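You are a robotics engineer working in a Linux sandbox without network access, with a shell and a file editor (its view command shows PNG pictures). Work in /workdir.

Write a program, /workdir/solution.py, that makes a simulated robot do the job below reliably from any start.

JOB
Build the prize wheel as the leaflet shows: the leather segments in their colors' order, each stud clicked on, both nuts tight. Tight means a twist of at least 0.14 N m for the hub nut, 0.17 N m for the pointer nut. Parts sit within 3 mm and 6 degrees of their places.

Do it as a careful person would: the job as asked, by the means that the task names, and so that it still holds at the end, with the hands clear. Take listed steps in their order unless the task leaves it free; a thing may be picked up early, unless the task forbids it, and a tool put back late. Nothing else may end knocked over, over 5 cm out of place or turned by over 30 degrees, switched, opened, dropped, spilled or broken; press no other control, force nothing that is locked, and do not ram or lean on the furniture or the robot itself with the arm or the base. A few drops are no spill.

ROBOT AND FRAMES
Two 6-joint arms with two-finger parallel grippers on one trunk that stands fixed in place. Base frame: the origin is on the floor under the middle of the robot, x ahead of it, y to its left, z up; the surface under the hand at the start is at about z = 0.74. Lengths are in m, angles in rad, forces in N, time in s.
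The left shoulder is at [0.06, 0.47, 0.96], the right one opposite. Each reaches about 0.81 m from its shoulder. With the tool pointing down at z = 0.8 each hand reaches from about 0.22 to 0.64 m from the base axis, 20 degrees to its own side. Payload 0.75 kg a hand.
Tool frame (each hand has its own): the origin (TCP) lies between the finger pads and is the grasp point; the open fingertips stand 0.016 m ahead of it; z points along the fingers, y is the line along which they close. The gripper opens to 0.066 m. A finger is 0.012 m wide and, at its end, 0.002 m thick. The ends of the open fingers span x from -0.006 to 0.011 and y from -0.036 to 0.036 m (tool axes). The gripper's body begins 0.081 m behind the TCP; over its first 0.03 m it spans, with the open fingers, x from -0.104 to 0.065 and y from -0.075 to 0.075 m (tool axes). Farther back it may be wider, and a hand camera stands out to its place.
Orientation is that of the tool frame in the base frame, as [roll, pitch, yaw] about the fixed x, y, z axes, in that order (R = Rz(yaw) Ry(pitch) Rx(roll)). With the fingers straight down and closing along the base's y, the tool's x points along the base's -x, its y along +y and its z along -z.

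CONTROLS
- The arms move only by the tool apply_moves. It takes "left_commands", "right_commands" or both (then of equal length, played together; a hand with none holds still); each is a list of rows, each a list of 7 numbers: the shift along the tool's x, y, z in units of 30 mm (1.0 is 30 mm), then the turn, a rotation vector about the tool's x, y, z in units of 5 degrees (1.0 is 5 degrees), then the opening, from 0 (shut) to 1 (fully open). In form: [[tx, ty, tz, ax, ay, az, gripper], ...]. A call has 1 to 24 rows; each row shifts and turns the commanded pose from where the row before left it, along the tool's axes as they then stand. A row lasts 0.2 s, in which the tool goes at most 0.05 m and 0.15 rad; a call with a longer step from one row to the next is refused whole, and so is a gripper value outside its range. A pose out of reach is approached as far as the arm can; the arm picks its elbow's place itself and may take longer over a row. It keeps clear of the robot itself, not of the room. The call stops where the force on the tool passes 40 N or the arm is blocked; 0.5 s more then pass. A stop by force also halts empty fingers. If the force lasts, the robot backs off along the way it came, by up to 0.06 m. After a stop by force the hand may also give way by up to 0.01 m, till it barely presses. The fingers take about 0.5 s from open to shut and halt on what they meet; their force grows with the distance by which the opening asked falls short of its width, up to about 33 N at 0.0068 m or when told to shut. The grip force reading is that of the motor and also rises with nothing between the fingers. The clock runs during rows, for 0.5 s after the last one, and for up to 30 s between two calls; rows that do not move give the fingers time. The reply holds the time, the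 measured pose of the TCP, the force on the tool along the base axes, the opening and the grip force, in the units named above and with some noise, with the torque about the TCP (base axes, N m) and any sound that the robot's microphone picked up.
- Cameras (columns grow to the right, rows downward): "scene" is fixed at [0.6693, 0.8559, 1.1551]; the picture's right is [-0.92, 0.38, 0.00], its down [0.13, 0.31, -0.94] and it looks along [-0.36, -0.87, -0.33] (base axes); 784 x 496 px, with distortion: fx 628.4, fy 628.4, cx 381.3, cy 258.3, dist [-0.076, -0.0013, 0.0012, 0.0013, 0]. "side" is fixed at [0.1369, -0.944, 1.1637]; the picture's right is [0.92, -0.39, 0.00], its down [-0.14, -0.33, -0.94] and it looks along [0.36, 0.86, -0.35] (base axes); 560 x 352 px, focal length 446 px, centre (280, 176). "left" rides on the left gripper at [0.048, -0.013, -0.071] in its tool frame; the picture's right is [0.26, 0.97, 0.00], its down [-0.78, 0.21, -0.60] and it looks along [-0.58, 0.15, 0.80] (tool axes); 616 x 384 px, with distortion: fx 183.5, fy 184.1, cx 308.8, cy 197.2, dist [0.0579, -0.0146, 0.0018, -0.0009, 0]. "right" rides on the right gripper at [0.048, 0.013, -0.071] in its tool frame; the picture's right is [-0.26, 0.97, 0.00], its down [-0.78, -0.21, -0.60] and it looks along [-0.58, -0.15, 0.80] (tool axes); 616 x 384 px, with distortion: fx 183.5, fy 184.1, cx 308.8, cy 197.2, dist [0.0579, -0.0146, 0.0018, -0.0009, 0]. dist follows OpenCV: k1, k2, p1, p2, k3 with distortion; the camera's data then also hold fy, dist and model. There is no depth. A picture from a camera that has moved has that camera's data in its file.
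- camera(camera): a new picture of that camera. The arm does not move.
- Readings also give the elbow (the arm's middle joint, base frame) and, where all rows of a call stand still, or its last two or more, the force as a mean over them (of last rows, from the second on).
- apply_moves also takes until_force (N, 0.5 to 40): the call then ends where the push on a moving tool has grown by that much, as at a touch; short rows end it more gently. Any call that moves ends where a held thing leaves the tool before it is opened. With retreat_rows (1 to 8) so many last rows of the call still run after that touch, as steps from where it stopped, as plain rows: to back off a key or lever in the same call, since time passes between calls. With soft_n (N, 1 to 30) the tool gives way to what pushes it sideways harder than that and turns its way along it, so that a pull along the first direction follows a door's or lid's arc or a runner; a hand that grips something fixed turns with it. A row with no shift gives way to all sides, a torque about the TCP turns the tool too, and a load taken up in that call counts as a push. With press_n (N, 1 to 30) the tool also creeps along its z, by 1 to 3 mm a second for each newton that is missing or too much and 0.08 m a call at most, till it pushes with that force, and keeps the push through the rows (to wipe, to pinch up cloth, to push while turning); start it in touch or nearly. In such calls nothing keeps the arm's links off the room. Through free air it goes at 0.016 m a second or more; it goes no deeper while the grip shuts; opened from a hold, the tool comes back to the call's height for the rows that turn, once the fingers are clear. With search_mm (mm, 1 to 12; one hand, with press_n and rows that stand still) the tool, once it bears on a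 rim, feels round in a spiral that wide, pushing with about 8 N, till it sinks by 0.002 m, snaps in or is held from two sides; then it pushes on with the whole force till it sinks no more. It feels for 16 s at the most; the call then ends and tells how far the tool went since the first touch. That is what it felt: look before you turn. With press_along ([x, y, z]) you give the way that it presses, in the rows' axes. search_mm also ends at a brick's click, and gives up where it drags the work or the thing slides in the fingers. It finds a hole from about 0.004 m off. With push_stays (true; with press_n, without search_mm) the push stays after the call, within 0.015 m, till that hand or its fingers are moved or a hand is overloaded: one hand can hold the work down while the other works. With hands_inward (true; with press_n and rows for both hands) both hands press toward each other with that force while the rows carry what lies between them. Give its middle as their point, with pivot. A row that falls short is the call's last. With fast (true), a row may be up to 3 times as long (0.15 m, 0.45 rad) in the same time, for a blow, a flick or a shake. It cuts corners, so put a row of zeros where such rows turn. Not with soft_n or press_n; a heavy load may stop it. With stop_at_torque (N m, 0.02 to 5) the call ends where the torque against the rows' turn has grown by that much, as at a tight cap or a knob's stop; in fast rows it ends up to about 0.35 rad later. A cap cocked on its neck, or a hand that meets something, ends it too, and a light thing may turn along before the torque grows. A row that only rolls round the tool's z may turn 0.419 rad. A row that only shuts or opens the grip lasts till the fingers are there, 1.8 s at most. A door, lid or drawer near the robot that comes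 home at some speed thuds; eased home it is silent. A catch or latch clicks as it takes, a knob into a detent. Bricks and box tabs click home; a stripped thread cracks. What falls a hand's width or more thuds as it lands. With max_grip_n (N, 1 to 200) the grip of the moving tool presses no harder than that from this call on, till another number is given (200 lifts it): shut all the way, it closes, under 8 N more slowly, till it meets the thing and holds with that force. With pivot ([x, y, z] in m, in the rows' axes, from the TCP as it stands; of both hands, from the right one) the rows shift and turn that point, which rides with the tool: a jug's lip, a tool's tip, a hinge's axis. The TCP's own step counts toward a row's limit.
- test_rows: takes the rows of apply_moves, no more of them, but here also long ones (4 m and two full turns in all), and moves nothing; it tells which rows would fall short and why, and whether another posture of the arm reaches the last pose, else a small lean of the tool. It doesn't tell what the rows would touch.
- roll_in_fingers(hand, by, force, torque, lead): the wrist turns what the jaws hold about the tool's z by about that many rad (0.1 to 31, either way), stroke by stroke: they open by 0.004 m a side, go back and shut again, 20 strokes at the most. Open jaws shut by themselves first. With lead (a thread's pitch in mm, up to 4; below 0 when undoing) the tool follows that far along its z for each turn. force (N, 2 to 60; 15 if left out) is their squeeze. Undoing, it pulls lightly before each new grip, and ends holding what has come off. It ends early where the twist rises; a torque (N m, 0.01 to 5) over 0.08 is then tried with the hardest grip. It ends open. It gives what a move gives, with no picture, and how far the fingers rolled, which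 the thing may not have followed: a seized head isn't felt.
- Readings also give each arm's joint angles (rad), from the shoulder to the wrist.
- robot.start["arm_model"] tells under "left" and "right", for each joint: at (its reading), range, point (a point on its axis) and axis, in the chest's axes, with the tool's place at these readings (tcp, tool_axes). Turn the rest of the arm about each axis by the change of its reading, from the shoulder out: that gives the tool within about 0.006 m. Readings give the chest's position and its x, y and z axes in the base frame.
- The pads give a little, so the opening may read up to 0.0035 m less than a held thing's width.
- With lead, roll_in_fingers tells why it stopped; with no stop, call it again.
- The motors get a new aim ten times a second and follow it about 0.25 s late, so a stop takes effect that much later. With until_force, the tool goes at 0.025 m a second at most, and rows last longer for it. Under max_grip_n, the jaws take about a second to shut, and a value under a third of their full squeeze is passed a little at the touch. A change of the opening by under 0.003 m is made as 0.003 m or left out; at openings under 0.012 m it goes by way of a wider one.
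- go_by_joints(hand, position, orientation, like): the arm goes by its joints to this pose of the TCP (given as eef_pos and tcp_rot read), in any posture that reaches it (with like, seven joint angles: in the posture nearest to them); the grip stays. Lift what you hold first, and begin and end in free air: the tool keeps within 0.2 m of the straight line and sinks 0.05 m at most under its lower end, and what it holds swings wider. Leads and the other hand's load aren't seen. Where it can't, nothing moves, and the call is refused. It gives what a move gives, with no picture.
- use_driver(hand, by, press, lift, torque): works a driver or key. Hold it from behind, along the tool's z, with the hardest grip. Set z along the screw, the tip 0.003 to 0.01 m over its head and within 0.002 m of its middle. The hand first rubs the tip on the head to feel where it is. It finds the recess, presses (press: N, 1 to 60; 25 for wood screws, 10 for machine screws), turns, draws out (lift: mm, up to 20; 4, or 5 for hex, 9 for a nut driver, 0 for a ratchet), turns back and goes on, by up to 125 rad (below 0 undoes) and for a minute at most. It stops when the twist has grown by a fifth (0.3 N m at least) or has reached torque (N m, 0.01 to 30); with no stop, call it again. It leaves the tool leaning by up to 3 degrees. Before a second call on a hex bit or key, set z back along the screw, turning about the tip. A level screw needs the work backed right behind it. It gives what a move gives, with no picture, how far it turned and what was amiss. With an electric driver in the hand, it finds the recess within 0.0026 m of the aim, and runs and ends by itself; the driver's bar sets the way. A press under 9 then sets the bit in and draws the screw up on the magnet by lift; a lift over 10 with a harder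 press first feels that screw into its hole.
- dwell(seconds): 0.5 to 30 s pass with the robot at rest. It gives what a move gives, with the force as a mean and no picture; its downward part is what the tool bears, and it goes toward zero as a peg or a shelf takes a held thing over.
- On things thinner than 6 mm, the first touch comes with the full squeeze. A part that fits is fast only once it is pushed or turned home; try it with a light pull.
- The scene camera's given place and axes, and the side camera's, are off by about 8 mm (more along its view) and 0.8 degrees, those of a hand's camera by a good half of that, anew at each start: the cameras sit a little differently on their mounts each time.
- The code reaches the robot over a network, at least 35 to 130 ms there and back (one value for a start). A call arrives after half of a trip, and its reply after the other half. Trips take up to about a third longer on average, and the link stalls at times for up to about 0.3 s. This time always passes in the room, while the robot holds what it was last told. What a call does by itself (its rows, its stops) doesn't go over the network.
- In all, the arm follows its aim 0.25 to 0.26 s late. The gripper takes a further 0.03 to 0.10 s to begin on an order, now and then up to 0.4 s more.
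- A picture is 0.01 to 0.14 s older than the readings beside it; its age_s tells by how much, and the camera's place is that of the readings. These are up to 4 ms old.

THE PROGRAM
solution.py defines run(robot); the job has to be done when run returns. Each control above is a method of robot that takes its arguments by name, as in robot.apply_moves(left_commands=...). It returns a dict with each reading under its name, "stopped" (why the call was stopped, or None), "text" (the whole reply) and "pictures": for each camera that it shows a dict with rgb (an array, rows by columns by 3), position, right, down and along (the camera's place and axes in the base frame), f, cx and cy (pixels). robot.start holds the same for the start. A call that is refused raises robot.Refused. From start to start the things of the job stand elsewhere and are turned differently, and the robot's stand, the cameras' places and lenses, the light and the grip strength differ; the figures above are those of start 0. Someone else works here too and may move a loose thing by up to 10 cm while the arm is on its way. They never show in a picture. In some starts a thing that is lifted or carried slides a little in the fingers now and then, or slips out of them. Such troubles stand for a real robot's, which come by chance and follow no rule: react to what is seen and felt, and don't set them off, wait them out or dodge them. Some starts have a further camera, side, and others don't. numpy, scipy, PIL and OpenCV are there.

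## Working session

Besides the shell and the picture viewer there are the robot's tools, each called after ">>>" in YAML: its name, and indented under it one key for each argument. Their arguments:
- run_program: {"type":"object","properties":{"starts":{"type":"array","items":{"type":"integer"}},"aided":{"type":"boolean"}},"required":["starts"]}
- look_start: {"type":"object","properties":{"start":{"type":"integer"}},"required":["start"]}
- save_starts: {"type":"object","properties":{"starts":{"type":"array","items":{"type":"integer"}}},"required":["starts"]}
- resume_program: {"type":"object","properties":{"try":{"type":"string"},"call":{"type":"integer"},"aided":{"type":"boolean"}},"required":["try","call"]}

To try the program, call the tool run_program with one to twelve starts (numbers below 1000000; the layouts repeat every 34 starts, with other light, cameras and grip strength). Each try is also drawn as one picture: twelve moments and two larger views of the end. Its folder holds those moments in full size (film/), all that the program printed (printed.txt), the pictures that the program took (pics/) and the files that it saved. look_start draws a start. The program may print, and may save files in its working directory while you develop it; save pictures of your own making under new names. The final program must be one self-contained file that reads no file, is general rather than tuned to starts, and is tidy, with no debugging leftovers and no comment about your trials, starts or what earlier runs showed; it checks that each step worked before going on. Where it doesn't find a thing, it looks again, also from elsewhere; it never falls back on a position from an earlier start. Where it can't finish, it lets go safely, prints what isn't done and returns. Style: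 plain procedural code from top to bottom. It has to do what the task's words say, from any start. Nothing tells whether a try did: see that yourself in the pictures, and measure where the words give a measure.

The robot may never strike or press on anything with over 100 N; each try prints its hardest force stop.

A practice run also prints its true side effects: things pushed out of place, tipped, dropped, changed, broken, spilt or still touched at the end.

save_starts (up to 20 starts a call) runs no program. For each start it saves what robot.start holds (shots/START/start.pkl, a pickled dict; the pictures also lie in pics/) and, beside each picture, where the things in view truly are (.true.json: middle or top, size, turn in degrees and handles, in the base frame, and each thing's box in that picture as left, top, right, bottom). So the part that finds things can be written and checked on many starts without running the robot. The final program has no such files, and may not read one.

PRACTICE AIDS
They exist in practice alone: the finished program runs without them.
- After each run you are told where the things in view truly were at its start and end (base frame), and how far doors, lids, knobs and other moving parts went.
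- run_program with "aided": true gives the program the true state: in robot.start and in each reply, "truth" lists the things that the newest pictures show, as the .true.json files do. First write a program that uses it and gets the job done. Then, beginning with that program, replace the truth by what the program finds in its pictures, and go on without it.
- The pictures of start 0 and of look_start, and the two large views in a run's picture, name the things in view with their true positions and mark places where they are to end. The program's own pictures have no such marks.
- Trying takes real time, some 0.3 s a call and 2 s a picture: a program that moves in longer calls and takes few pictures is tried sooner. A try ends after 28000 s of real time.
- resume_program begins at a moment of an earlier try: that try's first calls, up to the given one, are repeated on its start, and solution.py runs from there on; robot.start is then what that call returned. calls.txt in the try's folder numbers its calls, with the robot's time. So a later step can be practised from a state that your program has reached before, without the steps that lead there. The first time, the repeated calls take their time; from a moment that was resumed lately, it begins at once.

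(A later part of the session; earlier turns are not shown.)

>>> run_program:
  starts: [247,256,264,251,253,254,257,269]
  aided: true

```text
start 247: the program ran to its end; ended at 508 s after 276 calls; force stops 0; side effects: none; picture: runs/029_start247/film.png
truly, at the start (base frame, m): wheel plinth middle [0.428, -0.16, 0.8], turned -90.0 degrees; nylon bush middle [0.352, 0.065, 0.76], turned -90.0 degrees; wheel disc middle [0.511, 0.237, 0.769], turned 161.0 degrees; red leather segment middle [0.524, -0.345, 0.759], turned 0.0 degrees; cream leather segment middle [0.304, -0.543, 0.759], turned 113.0 degrees; blue leather segment middle [0.397, -0.364, 0.759], turned -21.0 degrees; yellow leather segment middle [0.582, -0.528, 0.759], turned 40.0 degrees; black leather segment middle [0.438, -0.494, 0.759], turned 99.0 degrees; green leather segment middle [0.289, -0.348, 0.759], turned 3.0 degrees; hub cover middle [0.42, 0.027, 0.761], turned -142.0 degrees; pointer post middle [0.302, -0.018, 0.782], turned -19.0 degrees; pointer arrow middle [0.527, -0.002, 0.757], turned -90.0 degrees; dome stud middle [0.332, 0.252, 0.759], turned 47.0 degrees; dome stud middle [0.268, 0.172, 0.759], turned 82.0 degrees; dome stud middle [0.309, 0.17, 0.759], turned 75.0 degrees; dome stud middle [0.291, 0.099, 0.759], turned -10.0 degrees
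truly, at the end (base frame, m): wheel plinth middle [0.409, -0.159, 0.8], turned -90.0 degrees; nylon bush middle [0.352, 0.065, 0.76], turned -90.0 degrees; wheel disc middle [0.511, 0.237, 0.769], turned 162.0 degrees; red leather segment middle [0.524, -0.345, 0.759], turned 0.0 degrees; cream leather segment middle [0.304, -0.543, 0.759], turned 113.0 degrees; blue leather segment middle [0.397, -0.363, 0.759], turned -21.0 degrees; yellow leather segment middle [0.582, -0.527, 0.759], turned 40.0 degrees; black leather segment middle [0.438, -0.494, 0.759], turned 99.0 degrees; green leather segment middle [0.289, -0.348, 0.759], turned 3.0 degrees; hub cover middle [0.42, 0.027, 0.761], turned -142.0 degrees; pointer post middle [0.506, -0.159, 0.802], turned -89.0 degrees; pointer arrow middle [0.483, -0.159, 0.837], turned -90.0 degrees; dome stud middle [0.332, 0.252, 0.759], turned 47.0 degrees; dome stud middle [0.268, 0.172, 0.759], turned 82.0 degrees; dome stud middle [0.309, 0.17, 0.759], turned 75.0 degrees; dome stud middle [0.291, 0.099, 0.759], turned -10.0 degrees
DONE
calls 276 pics 58 real 780

start 256: the program ran to its end; ended at 186 s after 251 calls; force stops 0; side effects: none; picture: runs/029_start256/film.png
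truly, at the start (base frame, m): wheel plinth middle [0.385, -0.178, 0.8], turned -98.0 degrees; nylon bush middle [0.423, 0.058, 0.76], turned -6.0 degrees; wheel disc middle [0.586, 0.17, 0.769], turned 85.0 degrees; red leather segment middle [0.524, -0.345, 0.759], turned 0.0 degrees; cream leather segment middle [0.311, -0.502, 0.759], turned 26.0 degrees; blue leather segment middle [0.431, -0.345, 0.759], turned 0.0 degrees; yellow leather segment middle [0.549, -0.544, 0.759], turned 96.0 degrees; black leather segment middle [0.601, -0.451, 0.758], turned -96.0 degrees; green leather segment middle [0.338, -0.345, 0.759], turned 0.0 degrees; hub cover middle [0.43, -0.002, 0.761], turned -90.0 degrees; pointer post middle [0.349, 0.023, 0.782], turned -40.0 degrees; pointer arrow middle [0.554, -0.087, 0.757], turned -171.0 degrees; dome stud middle [0.315, 0.207, 0.759], turned 17.0 degrees; dome stud middle [0.266, 0.099, 0.759], turned 80.0 degrees; dome stud middle [0.397, 0.254, 0.759], turned 91.0 degrees; dome stud middle [0.328, 0.072, 0.759], turned 121.0 degrees
truly, at the end (base frame, m): wheel plinth middle [0.385, -0.178, 0.8], turned -98.0 degrees; nylon bush middle [0.423, 0.058, 0.76], turned -6.0 degrees; wheel disc middle [0.586, 0.17, 0.769], turned 86.0 degrees; red leather segment middle [0.524, -0.345, 0.759], turned 0.0 degrees; cream leather segment middle [0.311, -0.502, 0.759], turned 26.0 degrees; blue leather segment middle [0.431, -0.345, 0.759], turned 0.0 degrees; yellow leather segment middle [0.549, -0.544, 0.759], turned 96.0 degrees; black leather segment middle [0.601, -0.451, 0.758], turned -96.0 degrees; green leather segment middle [0.338, -0.345, 0.759], turned 0.0 degrees; hub cover middle [0.43, -0.002, 0.761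], turned -90.0 degrees; pointer post middle [0.482, -0.191, 0.802], turned -96.0 degrees; pointer arrow middle [0.554, -0.087, 0.757], turned -171.0 degrees; dome stud middle [0.315, 0.207, 0.759], turned 17.0 degrees; dome stud middle [0.266, 0.099, 0.759], turned 80.0 degrees; dome stud middle [0.397, 0.254, 0.759], turned 91.0 degrees; dome stud middle [0.328, 0.072, 0.759], turned 121.0 degrees
2117, in mount
    raise Trouble(f'the {name} could not be mounted')
<run_path>.Trouble: the arrow could not be mounted

calls 251 pics 29 real 335

start 264: the program ran to its end; ended at 556 s after 294 calls; force stops 0; side effects: none; picture: runs/029_start264/film.png
truly, at the start (base frame, m): wheel plinth middle [0.478, -0.16, 0.8], turned -90.0 degrees; nylon bush middle [0.402, 0.065, 0.76], turned -90.0 degrees; wheel disc middle [0.562, 0.2, 0.769], turned -97.0 degrees; red leather segment middle [0.554, -0.327, 0.759], turned 179.0 degrees; cream leather segment middle [0.36, -0.472, 0.759], turned -122.0 degrees; blue leather segment middle [0.481, -0.345, 0.759], turned 0.0 degrees; yellow leather segment middle [0.651, -0.481, 0.758], turned 41.0 degrees; black leather segment middle [0.481, -0.47, 0.759], turned 0.0 degrees; green leather segment middle [0.373, -0.348, 0.759], turned 117.0 degrees; hub cover middle [0.48, -0.002, 0.761], turned -90.0 degrees; pointer post middle [0.397, -0.022, 0.782], turned 78.0 degrees; pointer arrow middle [0.565, -0.018, 0.757], turned -113.0 degrees; dome stud middle [0.395, 0.302, 0.747], turned -3.0 degrees; dome stud middle [0.305, 0.13, 0.747], turned 90.0 degrees; dome stud middle [0.328, 0.255, 0.759], turned 119.0 degrees; dome stud middle [0.356, 0.195, 0.759], turned 167.0 degrees
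truly, at the end (base frame, m): wheel plinth middle [0.43, -0.185, 0.8], turned -88.0 degrees; nylon bush middle [0.402, 0.065, 0.76], turned -90.0 degrees; wheel disc middle [0.562, 0.2, 0.769], turned -97.0 degrees; red leather segment middle [0.554, -0.327, 0.759], turned 179.0 degrees; cream leather segment middle [0.36, -0.472, 0.759], turned -122.0 degrees; blue leather segment middle [0.481, -0.345, 0.759], turned 0.0 degrees; yellow leather segment middle [0.651, -0.481, 0.757], turned 41.0 degrees; black leather segment middle [0.481, -0.47, 0.759], turned 0.0 degrees; green leather segment middle [0.373, -0.348, 0.759], turned 117.0 degrees; hub cover middle [0.48, -0.002, 0.761], turned -90.0 degrees; pointer post middle [0.527, -0.181, 0.802], turned 3.0 degrees; pointer arrow middle [0.504, -0.182, 0.837], turned -88.0 degrees; dome stud middle [0.395, 0.302, 0.747], turned -3.0 degrees; dome stud middle [0.305, 0.13, 0.747], turned 90.0 degrees; dome stud middle [0.328, 0.255, 0.759], turned 119.0 degrees; dome stud middle [0.356, 0.195, 0.759], turned 167.0 degrees
DONE
calls 294 pics 62 real 807

start 251: the program ran to its end; ended at 674 s after 444 calls; force stops 0; side effects: none; picture: runs/029_start251/film.png
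truly, at the start (base frame, m): wheel plinth middle [0.478, -0.11, 0.8], turned -90.0 degrees; nylon bush middle [0.402, 0.115, 0.76], turned -90.0 degrees; wheel disc middle [0.591, 0.243, 0.769], turned -1.0 degrees; red leather segment middle [0.574, -0.295, 0.759], turned 0.0 degrees; cream leather segment middle [0.357, -0.388, 0.759], turned 1.0 degrees; blue leather segment middle [0.481, -0.295, 0.759], turned 0.0 degrees; yellow leather segment middle [0.574, -0.467, 0.759], turned -79.0 degrees; black leather segment middle [0.473, -0.478, 0.759], turned 168.0 degrees; green leather segment middle [0.345, -0.29, 0.759], turned -88.0 degrees; hub cover middle [0.48, 0.048, 0.761], turned -90.0 degrees; pointer post middle [0.408, 0.048, 0.782], turned -90.0 degrees; pointer arrow middle [0.545, 0.073, 0.757], turned -159.0 degrees; dome stud middle [0.338, 0.233, 0.759], turned -101.0 degrees; dome stud middle [0.351, 0.192, 0.759], turned -87.0 degrees; dome stud middle [0.321, -0.096, 0.759], turned 71.0 degrees; dome stud middle [0.316, 0.044, 0.759], turned 149.0 degrees
truly, at the end (base frame, m): wheel plinth middle [0.477, -0.109, 0.8], turned -90.0 degrees; nylon bush middle [0.449, -0.108, 0.78], turned 1.0 degrees; wheel disc middle [0.449, -0.108, 0.805], turned 97.0 degrees; red leather segment middle [0.574, -0.295, 0.759], turned 0.0 degrees; cream leather segment middle [0.425, -0.165, 0.803], turned -112.0 degrees; blue leather segment middle [0.486, -0.158, 0.803], turned -53.0 degrees; yellow leather segment middle [0.574, -0.467, 0.759], turned -79.0 degrees; black leather segment middle [0.473, -0.478, 0.759], turned 168.0 degrees; green leather segment middle [0.345, -0.29, 0.759], turned -88.0 degrees; hub cover middle [0.449, -0.108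, 0.821], turned -54.0 degrees; pointer post middle [0.408, 0.049, 0.782], turned -92.0 degrees; pointer arrow middle [0.545, 0.073, 0.757], turned -159.0 degrees; dome stud middle [0.338, 0.233, 0.759], turned -101.0 degrees; dome stud middle [0.351, 0.192, 0.759], turned -87.0 degrees; dome stud middle [0.321, -0.096, 0.759], turned 71.0 degrees; dome stud middle [0.316, 0.044, 0.759], turned 149.0 degrees
DONE
calls 444 pics 109 real 929

start 253: the program ran to its end; ended at 442 s after 294 calls; force stops 0; side effects: none; picture: runs/029_start253/film.png
truly, at the start (base frame, m): wheel plinth middle [0.478, -0.06, 0.8], turned -90.0 degrees; nylon bush middle [0.414, 0.168, 0.76], turned -3.0 degrees; wheel disc middle [0.604, 0.293, 0.769], turned 71.0 degrees; red leather segment middle [0.598, -0.265, 0.759], turned -170.0 degrees; cream leather segment middle [0.357, -0.377, 0.759], turned -145.0 degrees; blue leather segment middle [0.504, -0.248, 0.759], turned -169.0 degrees; yellow leather segment middle [0.632, -0.43, 0.759], turned -67.0 degrees; black leather segment middle [0.477, -0.392, 0.759], turned -149.0 degrees; green leather segment middle [0.414, -0.262, 0.759], turned 6.0 degrees; hub cover middle [0.48, 0.098, 0.761], turned -90.0 degrees; pointer post middle [0.546, 0.094, 0.782], turned 2.0 degrees; pointer arrow middle [0.59, 0.087, 0.757], turned 169.0 degrees; dome stud middle [0.332, 0.352, 0.759], turned 139.0 degrees; dome stud middle [0.32, 0.294, 0.759], turned -67.0 degrees; dome stud middle [0.35, 0.233, 0.759], turned -90.0 degrees; dome stud middle [0.35, 0.187, 0.759], turned -90.0 degrees
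truly, at the end (base frame, m): wheel plinth middle [0.476, -0.058, 0.8], turned -90.0 degrees; nylon bush middle [0.448, -0.058, 0.78], turned -4.0 degrees; wheel disc middle [0.449, -0.058, 0.805], turned 27.0 degrees; red leather segment middle [0.598, -0.265, 0.759], turned -170.0 degrees; cream leather segment middle [0.42, -0.003, 0.803], turned 117.0 degrees; blue leather segment middle [0.386, -0.054, 0.803], turned 179.0 degrees; yellow leather segment middle [0.632, -0.43, 0.759], turned -67.0 degrees; black leather segment middle [0.477, -0.392, 0.759], turned -149.0 degrees; green leather segment middle [0.414, -0.262, 0.759], turned 6.0 degrees; hub cover middle [0.449, -0.058, 0.821], turned -104.0 degrees; pointer post middle [0.546, 0.094, 0.782], turned 2.0 degrees; pointer arrow middle [0.59, 0.087, 0.757], turned 169.0 degrees; dome stud middle [0.332, 0.352, 0.759], turned 139.0 degrees; dome stud middle [0.32, 0.294, 0.759], turned -67.0 degrees; dome stud middle [0.35, 0.233, 0.759], turned -90.0 degrees; dome stud middle [0.35, 0.187, 0.759], turned -90.0 degrees
DONE
calls 294 pics 81 real 623

start 254: the program ran to its end; ended at 484 s after 305 calls; force stops 0; side effects: none; picture: runs/029_start254/film.png
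truly, at the start (base frame, m): wheel plinth middle [0.428, -0.06, 0.8], turned -90.0 degrees; nylon bush middle [0.352, 0.165, 0.76], turned -90.0 degrees; wheel disc middle [0.541, 0.294, 0.769], turned 49.0 degrees; red leather segment middle [0.524, -0.245, 0.759], turned 0.0 degrees; cream leather segment middle [0.325, -0.362, 0.759], turned -157.0 degrees; blue leather segment middle [0.431, -0.245, 0.759], turned 0.0 degrees; yellow leather segment middle [0.587, -0.429, 0.759], turned 7.0 degrees; black leather segment middle [0.47, -0.392, 0.759], turned -107.0 degrees; green leather segment middle [0.338, -0.214, 0.759], turned 86.0 degrees; hub cover middle [0.43, 0.098, 0.761], turned -90.0 degrees; pointer post middle [0.335, 0.108, 0.782], turned -100.0 degrees; pointer arrow middle [0.528, 0.096, 0.757], turned 108.0 degrees; dome stud middle [0.332, 0.335, 0.759], turned -79.0 degrees; dome stud middle [0.279, 0.337, 0.759], turned 103.0 degrees; dome stud middle [0.267, 0.287, 0.759], turned 84.0 degrees; dome stud middle [0.268, -0.077, 0.759], turned -122.0 degrees
truly, at the end (base frame, m): wheel plinth middle [0.427, -0.059, 0.8], turned -90.0 degrees; nylon bush middle [0.4, -0.059, 0.78], turned 177.0 degrees; wheel disc middle [0.4, -0.059, 0.805], turned -107.0 degrees; red leather segment middle [0.524, -0.245, 0.759], turned 0.0 degrees; cream leather segment middle [0.386, 0.001, 0.803], turned 103.0 degrees; blue leather segment middle [0.34, -0.042, 0.803], turned 164.0 degrees; yellow leather segment middle [0.587, -0.429, 0.759], turned 7.0 degrees; black leather segment middle [0.47, -0.392, 0.759], turned -107.0 degrees; green leather segment middle [0.338, -0.214, 0.759], turned 86.0 degrees; hub cover middle [0.399, -0.059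, 0.821], turned -90.0 degrees; pointer post middle [0.335, 0.108, 0.782], turned -100.0 degrees; pointer arrow middle [0.528, 0.096, 0.757], turned 108.0 degrees; dome stud middle [0.332, 0.335, 0.759], turned -79.0 degrees; dome stud middle [0.279, 0.337, 0.759], turned 103.0 degrees; dome stud middle [0.267, 0.287, 0.759], turned 84.0 degrees; dome stud middle [0.268, -0.077, 0.759], turned -122.0 degrees
DONE
calls 305 pics 85 real 667

start 257: the program ran to its end; ended at 476 s after 277 calls; force stops 0; side effects: none; picture: runs/029_start257/film.png
truly, at the start (base frame, m): wheel plinth middle [0.478, -0.06, 0.8], turned -90.0 degrees; nylon bush middle [0.402, 0.165, 0.76], turned -90.0 degrees; wheel disc middle [0.6, 0.288, 0.769], turned 99.0 degrees; red leather segment middle [0.581, -0.214, 0.759], turned -117.0 degrees; cream leather segment middle [0.347, -0.361, 0.759], turned 28.0 degrees; blue leather segment middle [0.481, -0.245, 0.759], turned 0.0 degrees; yellow leather segment middle [0.586, -0.436, 0.759], turned 123.0 degrees; black leather segment middle [0.485, -0.348, 0.759], turned -2.0 degrees; green leather segment middle [0.381, -0.254, 0.759], turned 88.0 degrees; hub cover middle [0.493, 0.09, 0.761], turned -59.0 degrees; pointer post middle [0.408, 0.098, 0.782], turned -90.0 degrees; pointer arrow middle [0.577, 0.098, 0.757], turned -90.0 degrees; dome stud middle [0.331, 0.368, 0.747], turned -175.0 degrees; dome stud middle [0.336, 0.317, 0.759], turned 148.0 degrees; dome stud middle [0.32, 0.141, 0.759], turned 152.0 degrees; dome stud middle [0.307, 0.091, 0.747], turned 153.0 degrees
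truly, at the end (base frame, m): wheel plinth middle [0.477, -0.06, 0.8], turned -90.0 degrees; nylon bush middle [0.45, -0.059, 0.78], turned -169.0 degrees; wheel disc middle [0.45, -0.06, 0.805], turned -80.0 degrees; red leather segment middle [0.581, -0.214, 0.759], turned -117.0 degrees; cream leather segment middle [0.471, -0.002, 0.803], turned 70.0 degrees; blue leather segment middle [0.41, -0.013, 0.803], turned 131.0 degrees; yellow leather segment middle [0.586, -0.436, 0.759], turned 123.0 degrees; black leather segment middle [0.485, -0.348, 0.759], turned -2.0 degrees; green leather segment middle [0.381, -0.254, 0.759], turned 88.0 degrees; hub cover middle [0.45, -0.06, 0.821], turned -77.0 degrees; pointer post middle [0.408, 0.098, 0.782], turned -90.0 degrees; pointer arrow middle [0.577, 0.098, 0.757], turned -90.0 degrees; dome stud middle [0.331, 0.368, 0.747], turned -175.0 degrees; dome stud middle [0.336, 0.317, 0.759], turned 148.0 degrees; dome stud middle [0.32, 0.141, 0.759], turned 152.0 degrees; dome stud middle [0.307, 0.091, 0.747], turned 153.0 degrees
DONE
calls 277 pics 80 real 634

start 269: the program ran to its end; ended at 621 s after 357 calls; force stops 0; side effects: none; picture: runs/029_start269/film.png
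truly, at the start (base frame, m): wheel plinth middle [0.497, -0.01, 0.8], turned -90.0 degrees; nylon bush middle [0.402, 0.215, 0.76], turned -90.0 degrees; wheel disc middle [0.595, 0.348, 0.769], turned 15.0 degrees; red leather segment middle [0.574, -0.195, 0.759], turned 0.0 degrees; cream leather segment middle [0.403, -0.418, 0.759], turned -7.0 degrees; blue leather segment middle [0.481, -0.195, 0.759], turned 0.0 degrees; yellow leather segment middle [0.594, -0.357, 0.759], turned -168.0 degrees; black leather segment middle [0.483, -0.377, 0.759], turned 179.0 degrees; green leather segment middle [0.388, -0.195, 0.759], turned 0.0 degrees; hub cover middle [0.513, 0.135, 0.761], turned 95.0 degrees; pointer post middle [0.408, 0.148, 0.782], turned -90.0 degrees; pointer arrow middle [0.583, 0.158, 0.757], turned -168.0 degrees; dome stud middle [0.305, 0.357, 0.747], turned 104.0 degrees; dome stud middle [0.277, 0.022, 0.747], turned 93.0 degrees; dome stud middle [0.332, 0.305, 0.759], turned 73.0 degrees; dome stud middle [0.307, -0.093, 0.747], turned 18.0 degrees
truly, at the end (base frame, m): wheel plinth middle [0.496, -0.01, 0.8], turned -90.0 degrees; nylon bush middle [0.469, -0.01, 0.78], turned -175.0 degrees; wheel disc middle [0.469, -0.01, 0.805], turned -117.0 degrees; red leather segment middle [0.574, -0.195, 0.759], turned 0.0 degrees; cream leather segment middle [0.465, 0.052, 0.803], turned 94.0 degrees; blue leather segment middle [0.413, 0.018, 0.803], turned 154.0 degrees; yellow leather segment middle [0.594, -0.357, 0.759], turned -168.0 degrees; black leather segment middle [0.483, -0.377, 0.759], turned 179.0 degrees; green leather segment middle [0.388, -0.195, 0.759], turned 0.0 degrees; hub cover middle [0.469, -0.01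, 0.821], turned 75.0 degrees; pointer post middle [0.408, 0.148, 0.782], turned -90.0 degrees; pointer arrow middle [0.583, 0.158, 0.757], turned -168.0 degrees; dome stud middle [0.305, 0.357, 0.747], turned 104.0 degrees; dome stud middle [0.277, 0.022, 0.747], turned 93.0 degrees; dome stud middle [0.332, 0.305, 0.759], turned 73.0 degrees; dome stud middle [0.307, -0.093, 0.747], turned 18.0 degrees
DONE
calls 357 pics 116 real 707
```

```bash
cd /workdir; ls; wc -l src/*.py hooks.py full.py exp.py; cat full.py; cat build.sh
```

```text
an1.py
ba.py
ba1.pkl
ba_35.pkl
ba_45.pkl
ba_51.pkl
ba_52.pkl
ba_54.pkl
ba_55.pkl
ba_57.pkl
ba_64.pkl
build.sh
camutil.py
colours.pkl
colours.py
colours2.py
colours3.py
dev.py
dr.pkl
exp.py
exp1.py
exp_stud.py
fing.py
fingviews.pkl
fit2.py
fitfinger.py
fitfinger2.py
full.py
geo.py
hooks.py
lib0.py
mos.py
pics
reg.py
reg2.py
runs
shots
showtruth.py
solution.py
src
src_v1
src_v2
start0
t1.py
t10.py
t11.py
t12.py
t13.py
t14.py
t15.py
t16.py
t17.py
t18.py
t19.py
t2.py
t20.py
t21.py
t22.py
t23.py
t24.py
t25.py
t26.py
t27.py
t28.py
t29.py
t3.py
t30.py
t31.py
t32.py
t33.py
t34.py
t35.py
t36.py
t37.py
t38.py
t39.py
t4.py
t40.py
t5.py
t6.py
t7.py
t8.py
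t9.py
thr.py
v
   209 src/a_geometry.py
   154 src/b_arms.py
   171 src/c_edges.py
   210 src/d_search.py
    87 src/d_tiny.py
   110 src/e_survey.py
   241 src/f_motion.py
   302 src/g_plan.py
   275 src/h_handling.py
   369 src/i_job.py
    66 hooks.py
    21 full.py
    36 exp.py
  2251 total
def experiment(robot):
    begin_estimate(robot.start); begin_motion(robot)
    study(survey()); T = world.things
    log('missing', [n for n in PARTS if n not in T], [h.mat_tone for h in world.hands.values()])
    for name in PARTS:
        if name not in T: locate(name)
    mark('survey')
    if span(world.hands['left'], place(T['plinth'])[:3, 3]) > 0.7: drag_plinth(T['plinth'], near_both_arms)
    for name in ('bush', 'disc') + SEGMENTS + STUDS: mount(name)
    drag_plinth(T['disc'], under_right_arm); mark('dragged')
    for name in STUDS:
        if not T[name].clicked:
            try: click_on(T[name])
            except Trouble as t: log('TROUBLE', t)
    mark('clicked')
    mount('cover')
    turn_wheel(-heading(T['red'].local[:3, 3]), 2 * DEG); mark('aligned')
    for name in ('hub nut', 'post', 'arrow', 'pointer nut'): mount(name)
    turn_wheel(-heading(T['red'].local[:3, 3]), 3 * DEG)
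    for h in world.hands.values(): park(h)
    log('DONE'); print('DONE')
#!/bin/sh
cd /workdir; cat src/*.py hooks.py ${1:-exp.py} > solution.py; python3 -c "import ast;ast.parse(open('solution.py').read())"
```

```bash
cd /workdir; cat src/i_job.py
```

```text
# ---------------------------------------------------------------- the steps of the leaflet

# For each kind of part: what it sits on, its seat there, and how high over the seat it meets the pin's tip and
# can last be held up by missing the pin (mm).
SEATS = {'bush': ('plinth', (0, 0, 19.6), 66, 60), 'disc': ('plinth', (0, 0, 35.8), 50, 44),
         'segment': ('disc', (66.3, 0, 7.8), 22.2, 22.2), 'stud': ('disc', (66.3, 0, 21.8), 8.2, 8.2),
         'cover': ('plinth', (0, 0, 60), 25.5, 9.7), 'hub nut': ('plinth', (0, 0, 78.4), 7.1, 7.1),
         'post': ('plinth', (125.4, 0, 19.6), 76.4, 67.7), 'arrow': ('plinth', (125.4, 0, 79.6), 16.4, 7.7),
         'pointer nut': ('plinth', (125.4, 0, 89.6), 6.4, 6.4)}
NUT_TWISTS = {'hub nut': 0.14, 'pointer nut': 0.17}
PITCH, WRIST_END = 1 * MM, 2.6


def mounted(kind):
    return [thing for thing in world.things.values() if thing.kind == kind and thing.mounted]


def open_seats(name):
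    """The poses on its base that a part may take."""
    kind = PARTS[name][0]
    seat = pose(np.array(SEATS[kind][1]) * MM)
    ring = [turned(np.eye(4), -k * 60 * DEG) @ seat for k in range(6)]
    if kind == 'segment' and name != SEGMENTS[0]:
        first = world.things[SEGMENTS[0]].local
        return [ring[(round(-heading(first[:3, 3]) / (60 * DEG)) + SEGMENTS.index(name)) % 6]]
    if kind in ('segment', 'stud'):
        return [seat for seat in ring if all(norm((seat - other.local)[:2, 3]) > 0.02 for other in mounted(kind))]
    return [turned(seat, np.pi if kind == 'arrow' else 0)]


def seat_options(name):
    """Where a part's seats are, or can be brought by turning the wheel."""
    base = world.things[SEATS[PARTS[name][0]][0]]
    options = [option(place(base) @ seat) for seat in open_seats(name)]
    for turn in np.arange(-180, 180, 15) * DEG if base.kind == 'disc' else ():
        options += [option(turned(place(base), turn) @ seat, 0.8 + 0.4 * abs(turn), turn) for seat in open_seats(name)
                    if 0 < abs(turn) < (61 if len(open_seats(name)) > 3 else 181) * DEG]
    return options


def fetch(name):
    """Gets a part into a hand with a grip that suits a seat: it is righted, slid or handed on as needed."""
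    kind, handed_on, turns = PARTS[name][0], False, 0
    for _ in range(10):
        thing = locate(name)
        if lean(place(thing)) > 30 * DEG:
            plan = plan_righting(thing)
            if plan is None:
                thing.sure = False
                raise Trouble(f'the {name} cannot be set upright')
            log('RIGHT', name, plan.hand.name, plan.cost, lean(plan.target) / DEG)
            take(thing, plan)
            put_down(plan.hand, plan.target)
            thing.sure = False
            continue
        options = seat_options(name)
        plan = plan_move(thing, options, 0 if kind in NUT_TWISTS else 60 if kind == 'disc' else 45)
        if plan and turns and plan.turn:
            plan = plan_move(thing, [choice for choice in options if not choice.turn]) or plan
        log('PLAN', name, plan and (plan.hand.name, plan.tilt, round(plan.turn / DEG), round(plan.cost, 2)))
        if plan is None or plan.cost > 4 and not handed_on and kind != 'disc':
            receiver = nearest_hand(place(world.things['plinth'])[:3, 3] if SEATS[kind][0] == 'disc'
                                    else options[0].frame[:3, 3])
            if span(receiver, middle(thing)) > EASY_SPAN + 0.01:
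                relay = plan_move(thing, free_places(thing, receiver, nearest_hand(middle(thing))))
                if relay and (plan is None or span(receiver, options[0].frame[:3, 3]) < 0.6):
                    log('RELAY', name, relay.hand.name, relay.tilt, relay.cost, relay.target[:3, 3])
                    take(thing, relay)
                    put_down(relay.hand, relay.target)
                    handed_on = True
                    continue
        if plan is None:
            slide(thing)
        elif plan.turn:
            turn_wheel(wheel_turn() + plan.turn, 7 * DEG)
            turns += 1
        else:
            take(thing, plan)
            return plan
    raise Trouble(f'the {name} cannot be picked up')


def stir(hand, tool, radius, push, twist=0.0):
    """Rubs the held part round a level spiral while bearing down."""
    point, path = carry(tool, PAD), []
    for step, size in enumerate(np.r_[np.linspace(0.4, 1, 12), 0]):
        shift = size * radius * spin(step * 60 * DEG * Z)[:, 0]
        path.append(joints_at(hand, pose(point + shift, spin(size * twist * np.sin(step) * Z)) @ pose(-point) @ tool))
    follow(hand, path, force=-push * Z)


def wind(hand, axis, end, step=0.12, **options):
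    """Turns the tool about an upright axis until its wrist stands at an angle, counted clockwise."""
    start, angle = place(hand), end - hand.side * hand.joints[5]
    turns = np.linspace(0, angle, int(abs(angle) / step) + 2)[1:]
    return follow(hand, [joints_at(hand, pose(axis, spin(-turn * Z)) @ pose(-axis) @ start) for turn in turns],
                  **options)


def catch_thread(hand, axis):
    """Gives the held nut its first turn. Tells whether it then withstands a light pull."""
    wind(hand, axis, WRIST_END, force=-3 * Z)
    low = place(hand)
    follow(hand, [hand.joints] * 2, force=3 * Z)
    log('pull', (place(hand) - low)[2, 3] * 1e3, force(hand))
    if (place(hand) - low)[2, 3] < 1.5 * MM:
        return True
    glide(hand, raised(low, 0.012))
    wind(hand, axis, -WRIST_END)
    return False


def next_aim(misses):
    """The likeliest place of a pin, given the places at which its part was held up."""
    spots = np.dstack(np.meshgrid(*[np.arange(-14, 15) * 0.25 * MM] * 2)).reshape(-1, 2)
    odds = np.exp(-0.5 * np.square(norm(spots) / (1.3 * MM)))
    for miss in misses:
        odds *= 1 - 0.75 * np.exp(-0.5 * np.square(norm(spots - miss) / (0.7 * MM)))
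    return spots[odds.argmax()]


def thread_on(hand, target):
    """Lowers the held part over its pin. Gives its seat on the base."""
    thing, clicks = hand.held, world.clicks
    base, (tip, entry) = world.things[SEATS[thing.kind][0]], np.array(SEATS[thing.kind][2:]) * MM
    seat = min(open_seats(thing.name), key=lambda seat: norm((place(base) @ seat - target)[:3, 3]))
    twist = 4 * DEG if thing.kind in ('post', 'arrow') else 0.0
    if thing.kind in NUT_TWISTS:
        target = turned(target, WRIST_END + hand.side * joints_at(hand, target @ inverse(thing.local))[5])

    def home():
        frame = same_turn(place(base) @ seat, target)
        if thing.shape.symmetry in (1, 4):
            turn = heading((inverse(place(base) @ seat) @ frame)[:3, 0])
            frame = turned(frame, -wrap(turn, 2 * np.pi / thing.shape.symmetry))
        return frame

    def goal(height, aside=(0, 0)):
        return pose([*aside, height]) @ home() @ inverse(thing.local)

    def offset():
        return (place(thing) - home())[:3, 3]

    def inspect(doubt):
        unsettle(thing, doubt)
        unsettle(base, doubt)
        look(hand, thing, *wheel())
        check_hold(hand)

    def aim(aside):
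        for attempt in range(3):
            if not reachable(hand, goal(0), 0.15) or lean(place(thing) @ inverse(home())) > 25 * DEG:
                raise Trouble(f'the {thing.name} has slid in the fingers')
            poise(hand, goal(tip + 4.5 * MM, aside), goal(entry - 4.5 * MM, aside), 0.6 * MM)
            if attempt < 2:
                inspect(0.7 / (1 + 2 * attempt))
            if norm(offset()[:2] - aside) < 0.7 * MM and lean(place(thing) @ inverse(home())) < 2 * DEG:
                return

    def enters():
        creep(hand, (entry - 4.5 * MM - offset()[2]) * Z)
        log('touch', off())
        misses.append(offset()[:2])
        if thing.kind in NUT_TWISTS:
            return catch_thread(hand, place(thing)[:3, 3])
        for radius in (1.5 * MM, 3 * MM) if base.kind == 'plinth' else ():
            if offset()[2] > entry - 2.5 * MM:
                stir(hand, goal(entry - 2 * MM, misses[-1]), radius, 3, twist)
                log('stir', off(), force(hand))
        if offset()[2] < entry - 2.5 * MM:
            creep(hand, min(0, entry - 9 * MM - offset()[2]) * Z)
            log('bear', off())
        return offset()[2] < entry - min(6.5 * MM, 0.55 * entry)

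    def goes_home():
        for push in (2, 4, 7):
            glide(hand, goal(0), 0.008, force=-push * Z)
            log('lower', off(), force(hand))
            if offset()[2] > 2 * MM:
                stir(hand, goal(max(0, offset()[2] - 0.005)), 1.5 * MM, push, twist / 2)
                log('stir', off(), force(hand))
            if offset()[2] < 2 * MM:
                break
        inspect(1.5)
        log('check', off())
        return world.clicks > clicks or norm(offset()) < 4 * MM and lean(place(thing) @ inverse(home())) < 9 * DEG

    off = lambda: np.r_[(place(thing) - home())[:3, 3] * 1e3, spin_vector((place(thing) @ inverse(home()))[:3, :3]) / DEG].round(1)
    travel(hand, over(hand, goal(tip), 0.03))
    inspect(1.5)
    misses = []
    while len(misses) < 12:
        aim(next_aim(misses))
        log('ready', off())
        if enters() and (thing.kind in NUT_TWISTS or goes_home()):
            return seat
        glide(hand, raised(place(hand), tip + 6 * MM - offset()[2]), 0.006, learn=0)
    raise Trouble(f'the {thing.name} does not find its pin')


def twist_reading(hand):
    """The torque against a clockwise turn, with the wrist's friction in it."""
    return hand.reply[hand.name + '_wrist_torque'][2]


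def regrip(hand, nut, wrist, squeeze):
    """Lets go of a nut on its thread, winds the wrist to an angle and grips anew. Gives the wrist's friction."""
    relax(hand)
    set_grip(hand, approach_opening(nut))
    wind(hand, place(nut)[:3, 3], wrist)
    friction = -twist_reading(hand)
    unsettle(world.things['plinth'], 0.7)
    look(hand, *wheel(), nut)
    axes = tool_axes(heading(-place(hand)[:3, 0]))
    goal = pads_at(carry(place(nut), np.array(GRIPS[nut.kind][0]) * MM), axes, 0)
    poise(hand, goal, raised(goal, -5 * MM), 0.8 * MM)
    set_grip(hand, 0, squeeze)
    log('regrip', (nut.local[:3, 3] * 1e3).round(1), mmdeg(gap(goal, place(hand))), hand.opening, hand.reply[hand.name + '_grasp_force'], friction)
    if not grips(hand, nut):
        nut.mounted = nut.sure = nut.seen is not False
        raise Trouble(f'the fingers missed the {nut.name}')
    return friction


def tighten(hand, nut, friction):
    """Turns a seated nut on in small steps, but not so far that it rolls out of the pads. Gives the twist it took."""
    twists, wanted, start = [0.0], NUT_TWISTS[nut.name], hand.side * hand.joints[5]
    for step in range(1, 21):
        wind(hand, place(nut)[:3, 3], start + 0.03 * step, learn=0)
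        twists.append(twist_reading(hand) - friction)
        smooth = np.convolve(twists, [0.5, 0.5], 'valid')
        loaded = np.maximum.accumulate(smooth) > 0.7 * wanted
        if smooth[-1] > 1.7 * wanted or loaded.sum() > 8 or step > 7 and smooth[-4:].max() < 0.5 * wanted:
            break
    log('tighten', np.round(twists, 2), hand.side * hand.joints[5] - start, hand.opening)
    return smooth.max()


def screw_down(hand, nut):
    """Runs a nut down its thread stroke by stroke with a light grip, and tightens it with the hardest."""
    seat, wanted, frictions, twists = open_seats(nut.name)[0], NUT_TWISTS[nut.name], [], []
    for _ in range(16):
        if twists:
            wrist = hand.side * hand.joints[5]
        else:
            frictions.append(regrip(hand, nut, -WRIST_END, 13))
            stopped = wind(hand, place(nut)[:3, 3], WRIST_END, learn=0, stop_at_torque=0.06)
            turns, wrist = (hand.side * hand.joints[5] + WRIST_END) / (2 * np.pi), -0.8
            nut.local = raised(nut.local, -min(turns * PITCH, (nut.local - seat)[2, 3]))
            loosen(nut, [0, 0, 0.4 * MM, 0, 0, 0])
            log('stroke', stopped, '%.2f' % turns, nut.local[2, 3], twist_reading(hand), force(hand), hand.opening)
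            if not stopped and (nut.local - seat)[2, 3] > 0.2 * MM:
                continue
        regrip(hand, nut, min(wrist, 1.5), 200)
        twist = tighten(hand, nut, np.median(frictions))
        if twists or twist > 0.7 * wanted:
            twists.append(twist)
        if twist > 1.7 * wanted or len(twists) > 2 and max(twists) > 1.2 * wanted:
            return
        if len(twists) > 4:
            twists = []
    raise Trouble(f'the {nut.name} does not get tight')


def click_on(stud):
    """Presses a stud home with the fingertips, ever harder till it is heard to click."""
    for _ in range(5):
        plan = plan_press(stud)
        if plan is None:
            break
        log('PRESS', stud.name, plan.hand.name, plan.turn / DEG, plan.cost)
        if plan.turn:
            turn_wheel(wheel_turn() + plan.turn, 10 * DEG)
            continue
        hand, before, clicks = plan.hand, place(stud), world.clicks
        hand.grip = PRESS_OPENING / FULL_OPENING
        travel(hand, over(hand, plan.frame, 0.03))
        unsettle(world.things['disc'], 1)
        look(hand, *wheel(), stud)
        tool = pose((place(stud) - before)[:3, 3]) @ plan.frame
        poise(hand, raised(tool, 5 * MM), tool, 0.7 * MM)
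        for push in (3, 12, 17, 22, 27):
            if world.clicks == clicks:
                follow(hand, [joints_at(hand, tool)] * 2, force=-push * Z)
                log('push', push, mmdeg(gap(tool, place(hand))), force(hand))
        follow(hand, [hand.joints], force=-2 * Z)
        glide(hand, over(hand, place(hand), 0.03))
        if world.clicks > clicks:
            stud.clicked = True
            return
    raise Trouble(f'the {stud.name} was not heard to click')


def leave_seated(hand, seat):
    """Lets go of the held part on its seat and checks that it stays there."""
    thing, hand.held = hand.held, None
    base = world.things[SEATS[thing.kind][0]]
    hang(thing, base)
    open_and_back_off(hand, thing)
    thing.local = same_turn(seat, thing.local)
    forget(thing, [1 * MM, 1 * MM, 2 * MM, 0.02, 0.02, 0.05])
    thing.mounted = True
    unsettle(world.things['disc'], 3 * world.things['disc'].mounted)
    look(hand, *dict.fromkeys(wheel() + [thing]))
    log('LEFT', thing.name, mmdeg(gap(same_turn(seat, thing.local), thing.local)), truth_near(thing))
    thing.local = same_turn(seat, thing.local)
    forget(thing, [0.3 * MM, 0.3 * MM, 0.3 * MM, 0.003, 0.003, 0.02])


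def recover():
    """Frees both hands after a mishap."""
    for hand in world.hands.values():
        thing = hand.held
        if thing and grips(hand, thing):
            relax(hand)
            glide(hand, aloft(hand, place(hand)), 0.01)
            places = free_places(thing, hand, hand)
            tools = [option(turned(end.frame, k * 30 * DEG) @ inverse(thing.local), end.cost)
                     for end in places for k in range(12)]
            end = cheapest(hand, tools, release_opening(thing), thing, np.inf)
            if end:
                put_down(hand, end.frame @ thing.local)
        if hand.held:
            hang(thing, None)
            hand.held, thing.sure = None, False
        if hand.grip == 0:
            set_grip(hand, min(hand.opening + 0.01, FULL_OPENING))


def finish(hand, seat):
    thing = hand.held
    if thing.kind in NUT_TWISTS:
        mark(thing.name + '_on')
        hang(thing, world.things['plinth'])
        thing.local = raised(same_turn(seat, thing.local), (thing.local - seat)[2, 3])
        forget(thing, [0.3 * MM, 0.3 * MM, 1 * MM, 0.003, 0.003, 0.02])
        hand.held, thing.mounted = None, True
        screw_down(hand, thing)
        hand.held = thing
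    leave_seated(hand, seat)


def mount(name):
    for _ in range(5):
        try:
            plan = fetch(name)
            mark(name + '_held')
            clicks = world.clicks
            finish(plan.hand, thread_on(plan.hand, plan.target))
            world.things[name].clicked = world.clicks > clicks
            mark(name)
            return
        except Trouble as trouble:
            log('TROUBLE', trouble)
            recover()
    raise Trouble(f'the {name} could not be mounted')


def near_both_arms(spindle, _):
    return sum((span(hand, spindle) - limit).clip(0) / 0.02 for hand, limit in zip(world.hands.values(), (0.66, 0.62)))


def under_right_arm(spindle, pin):
    right = world.hands['right']
    handover = np.array([0.35, 0, MAT])
    return ((span(right, spindle) - EASY_SPAN + 0.01).clip(0) + (span(right, pin) - EASY_SPAN + 0.005).clip(0)
            + (0.15 - norm(spindle - handover)).clip(0) / 2 + (0.08 - norm(pin - handover)).clip(0) / 2) / 0.01
```

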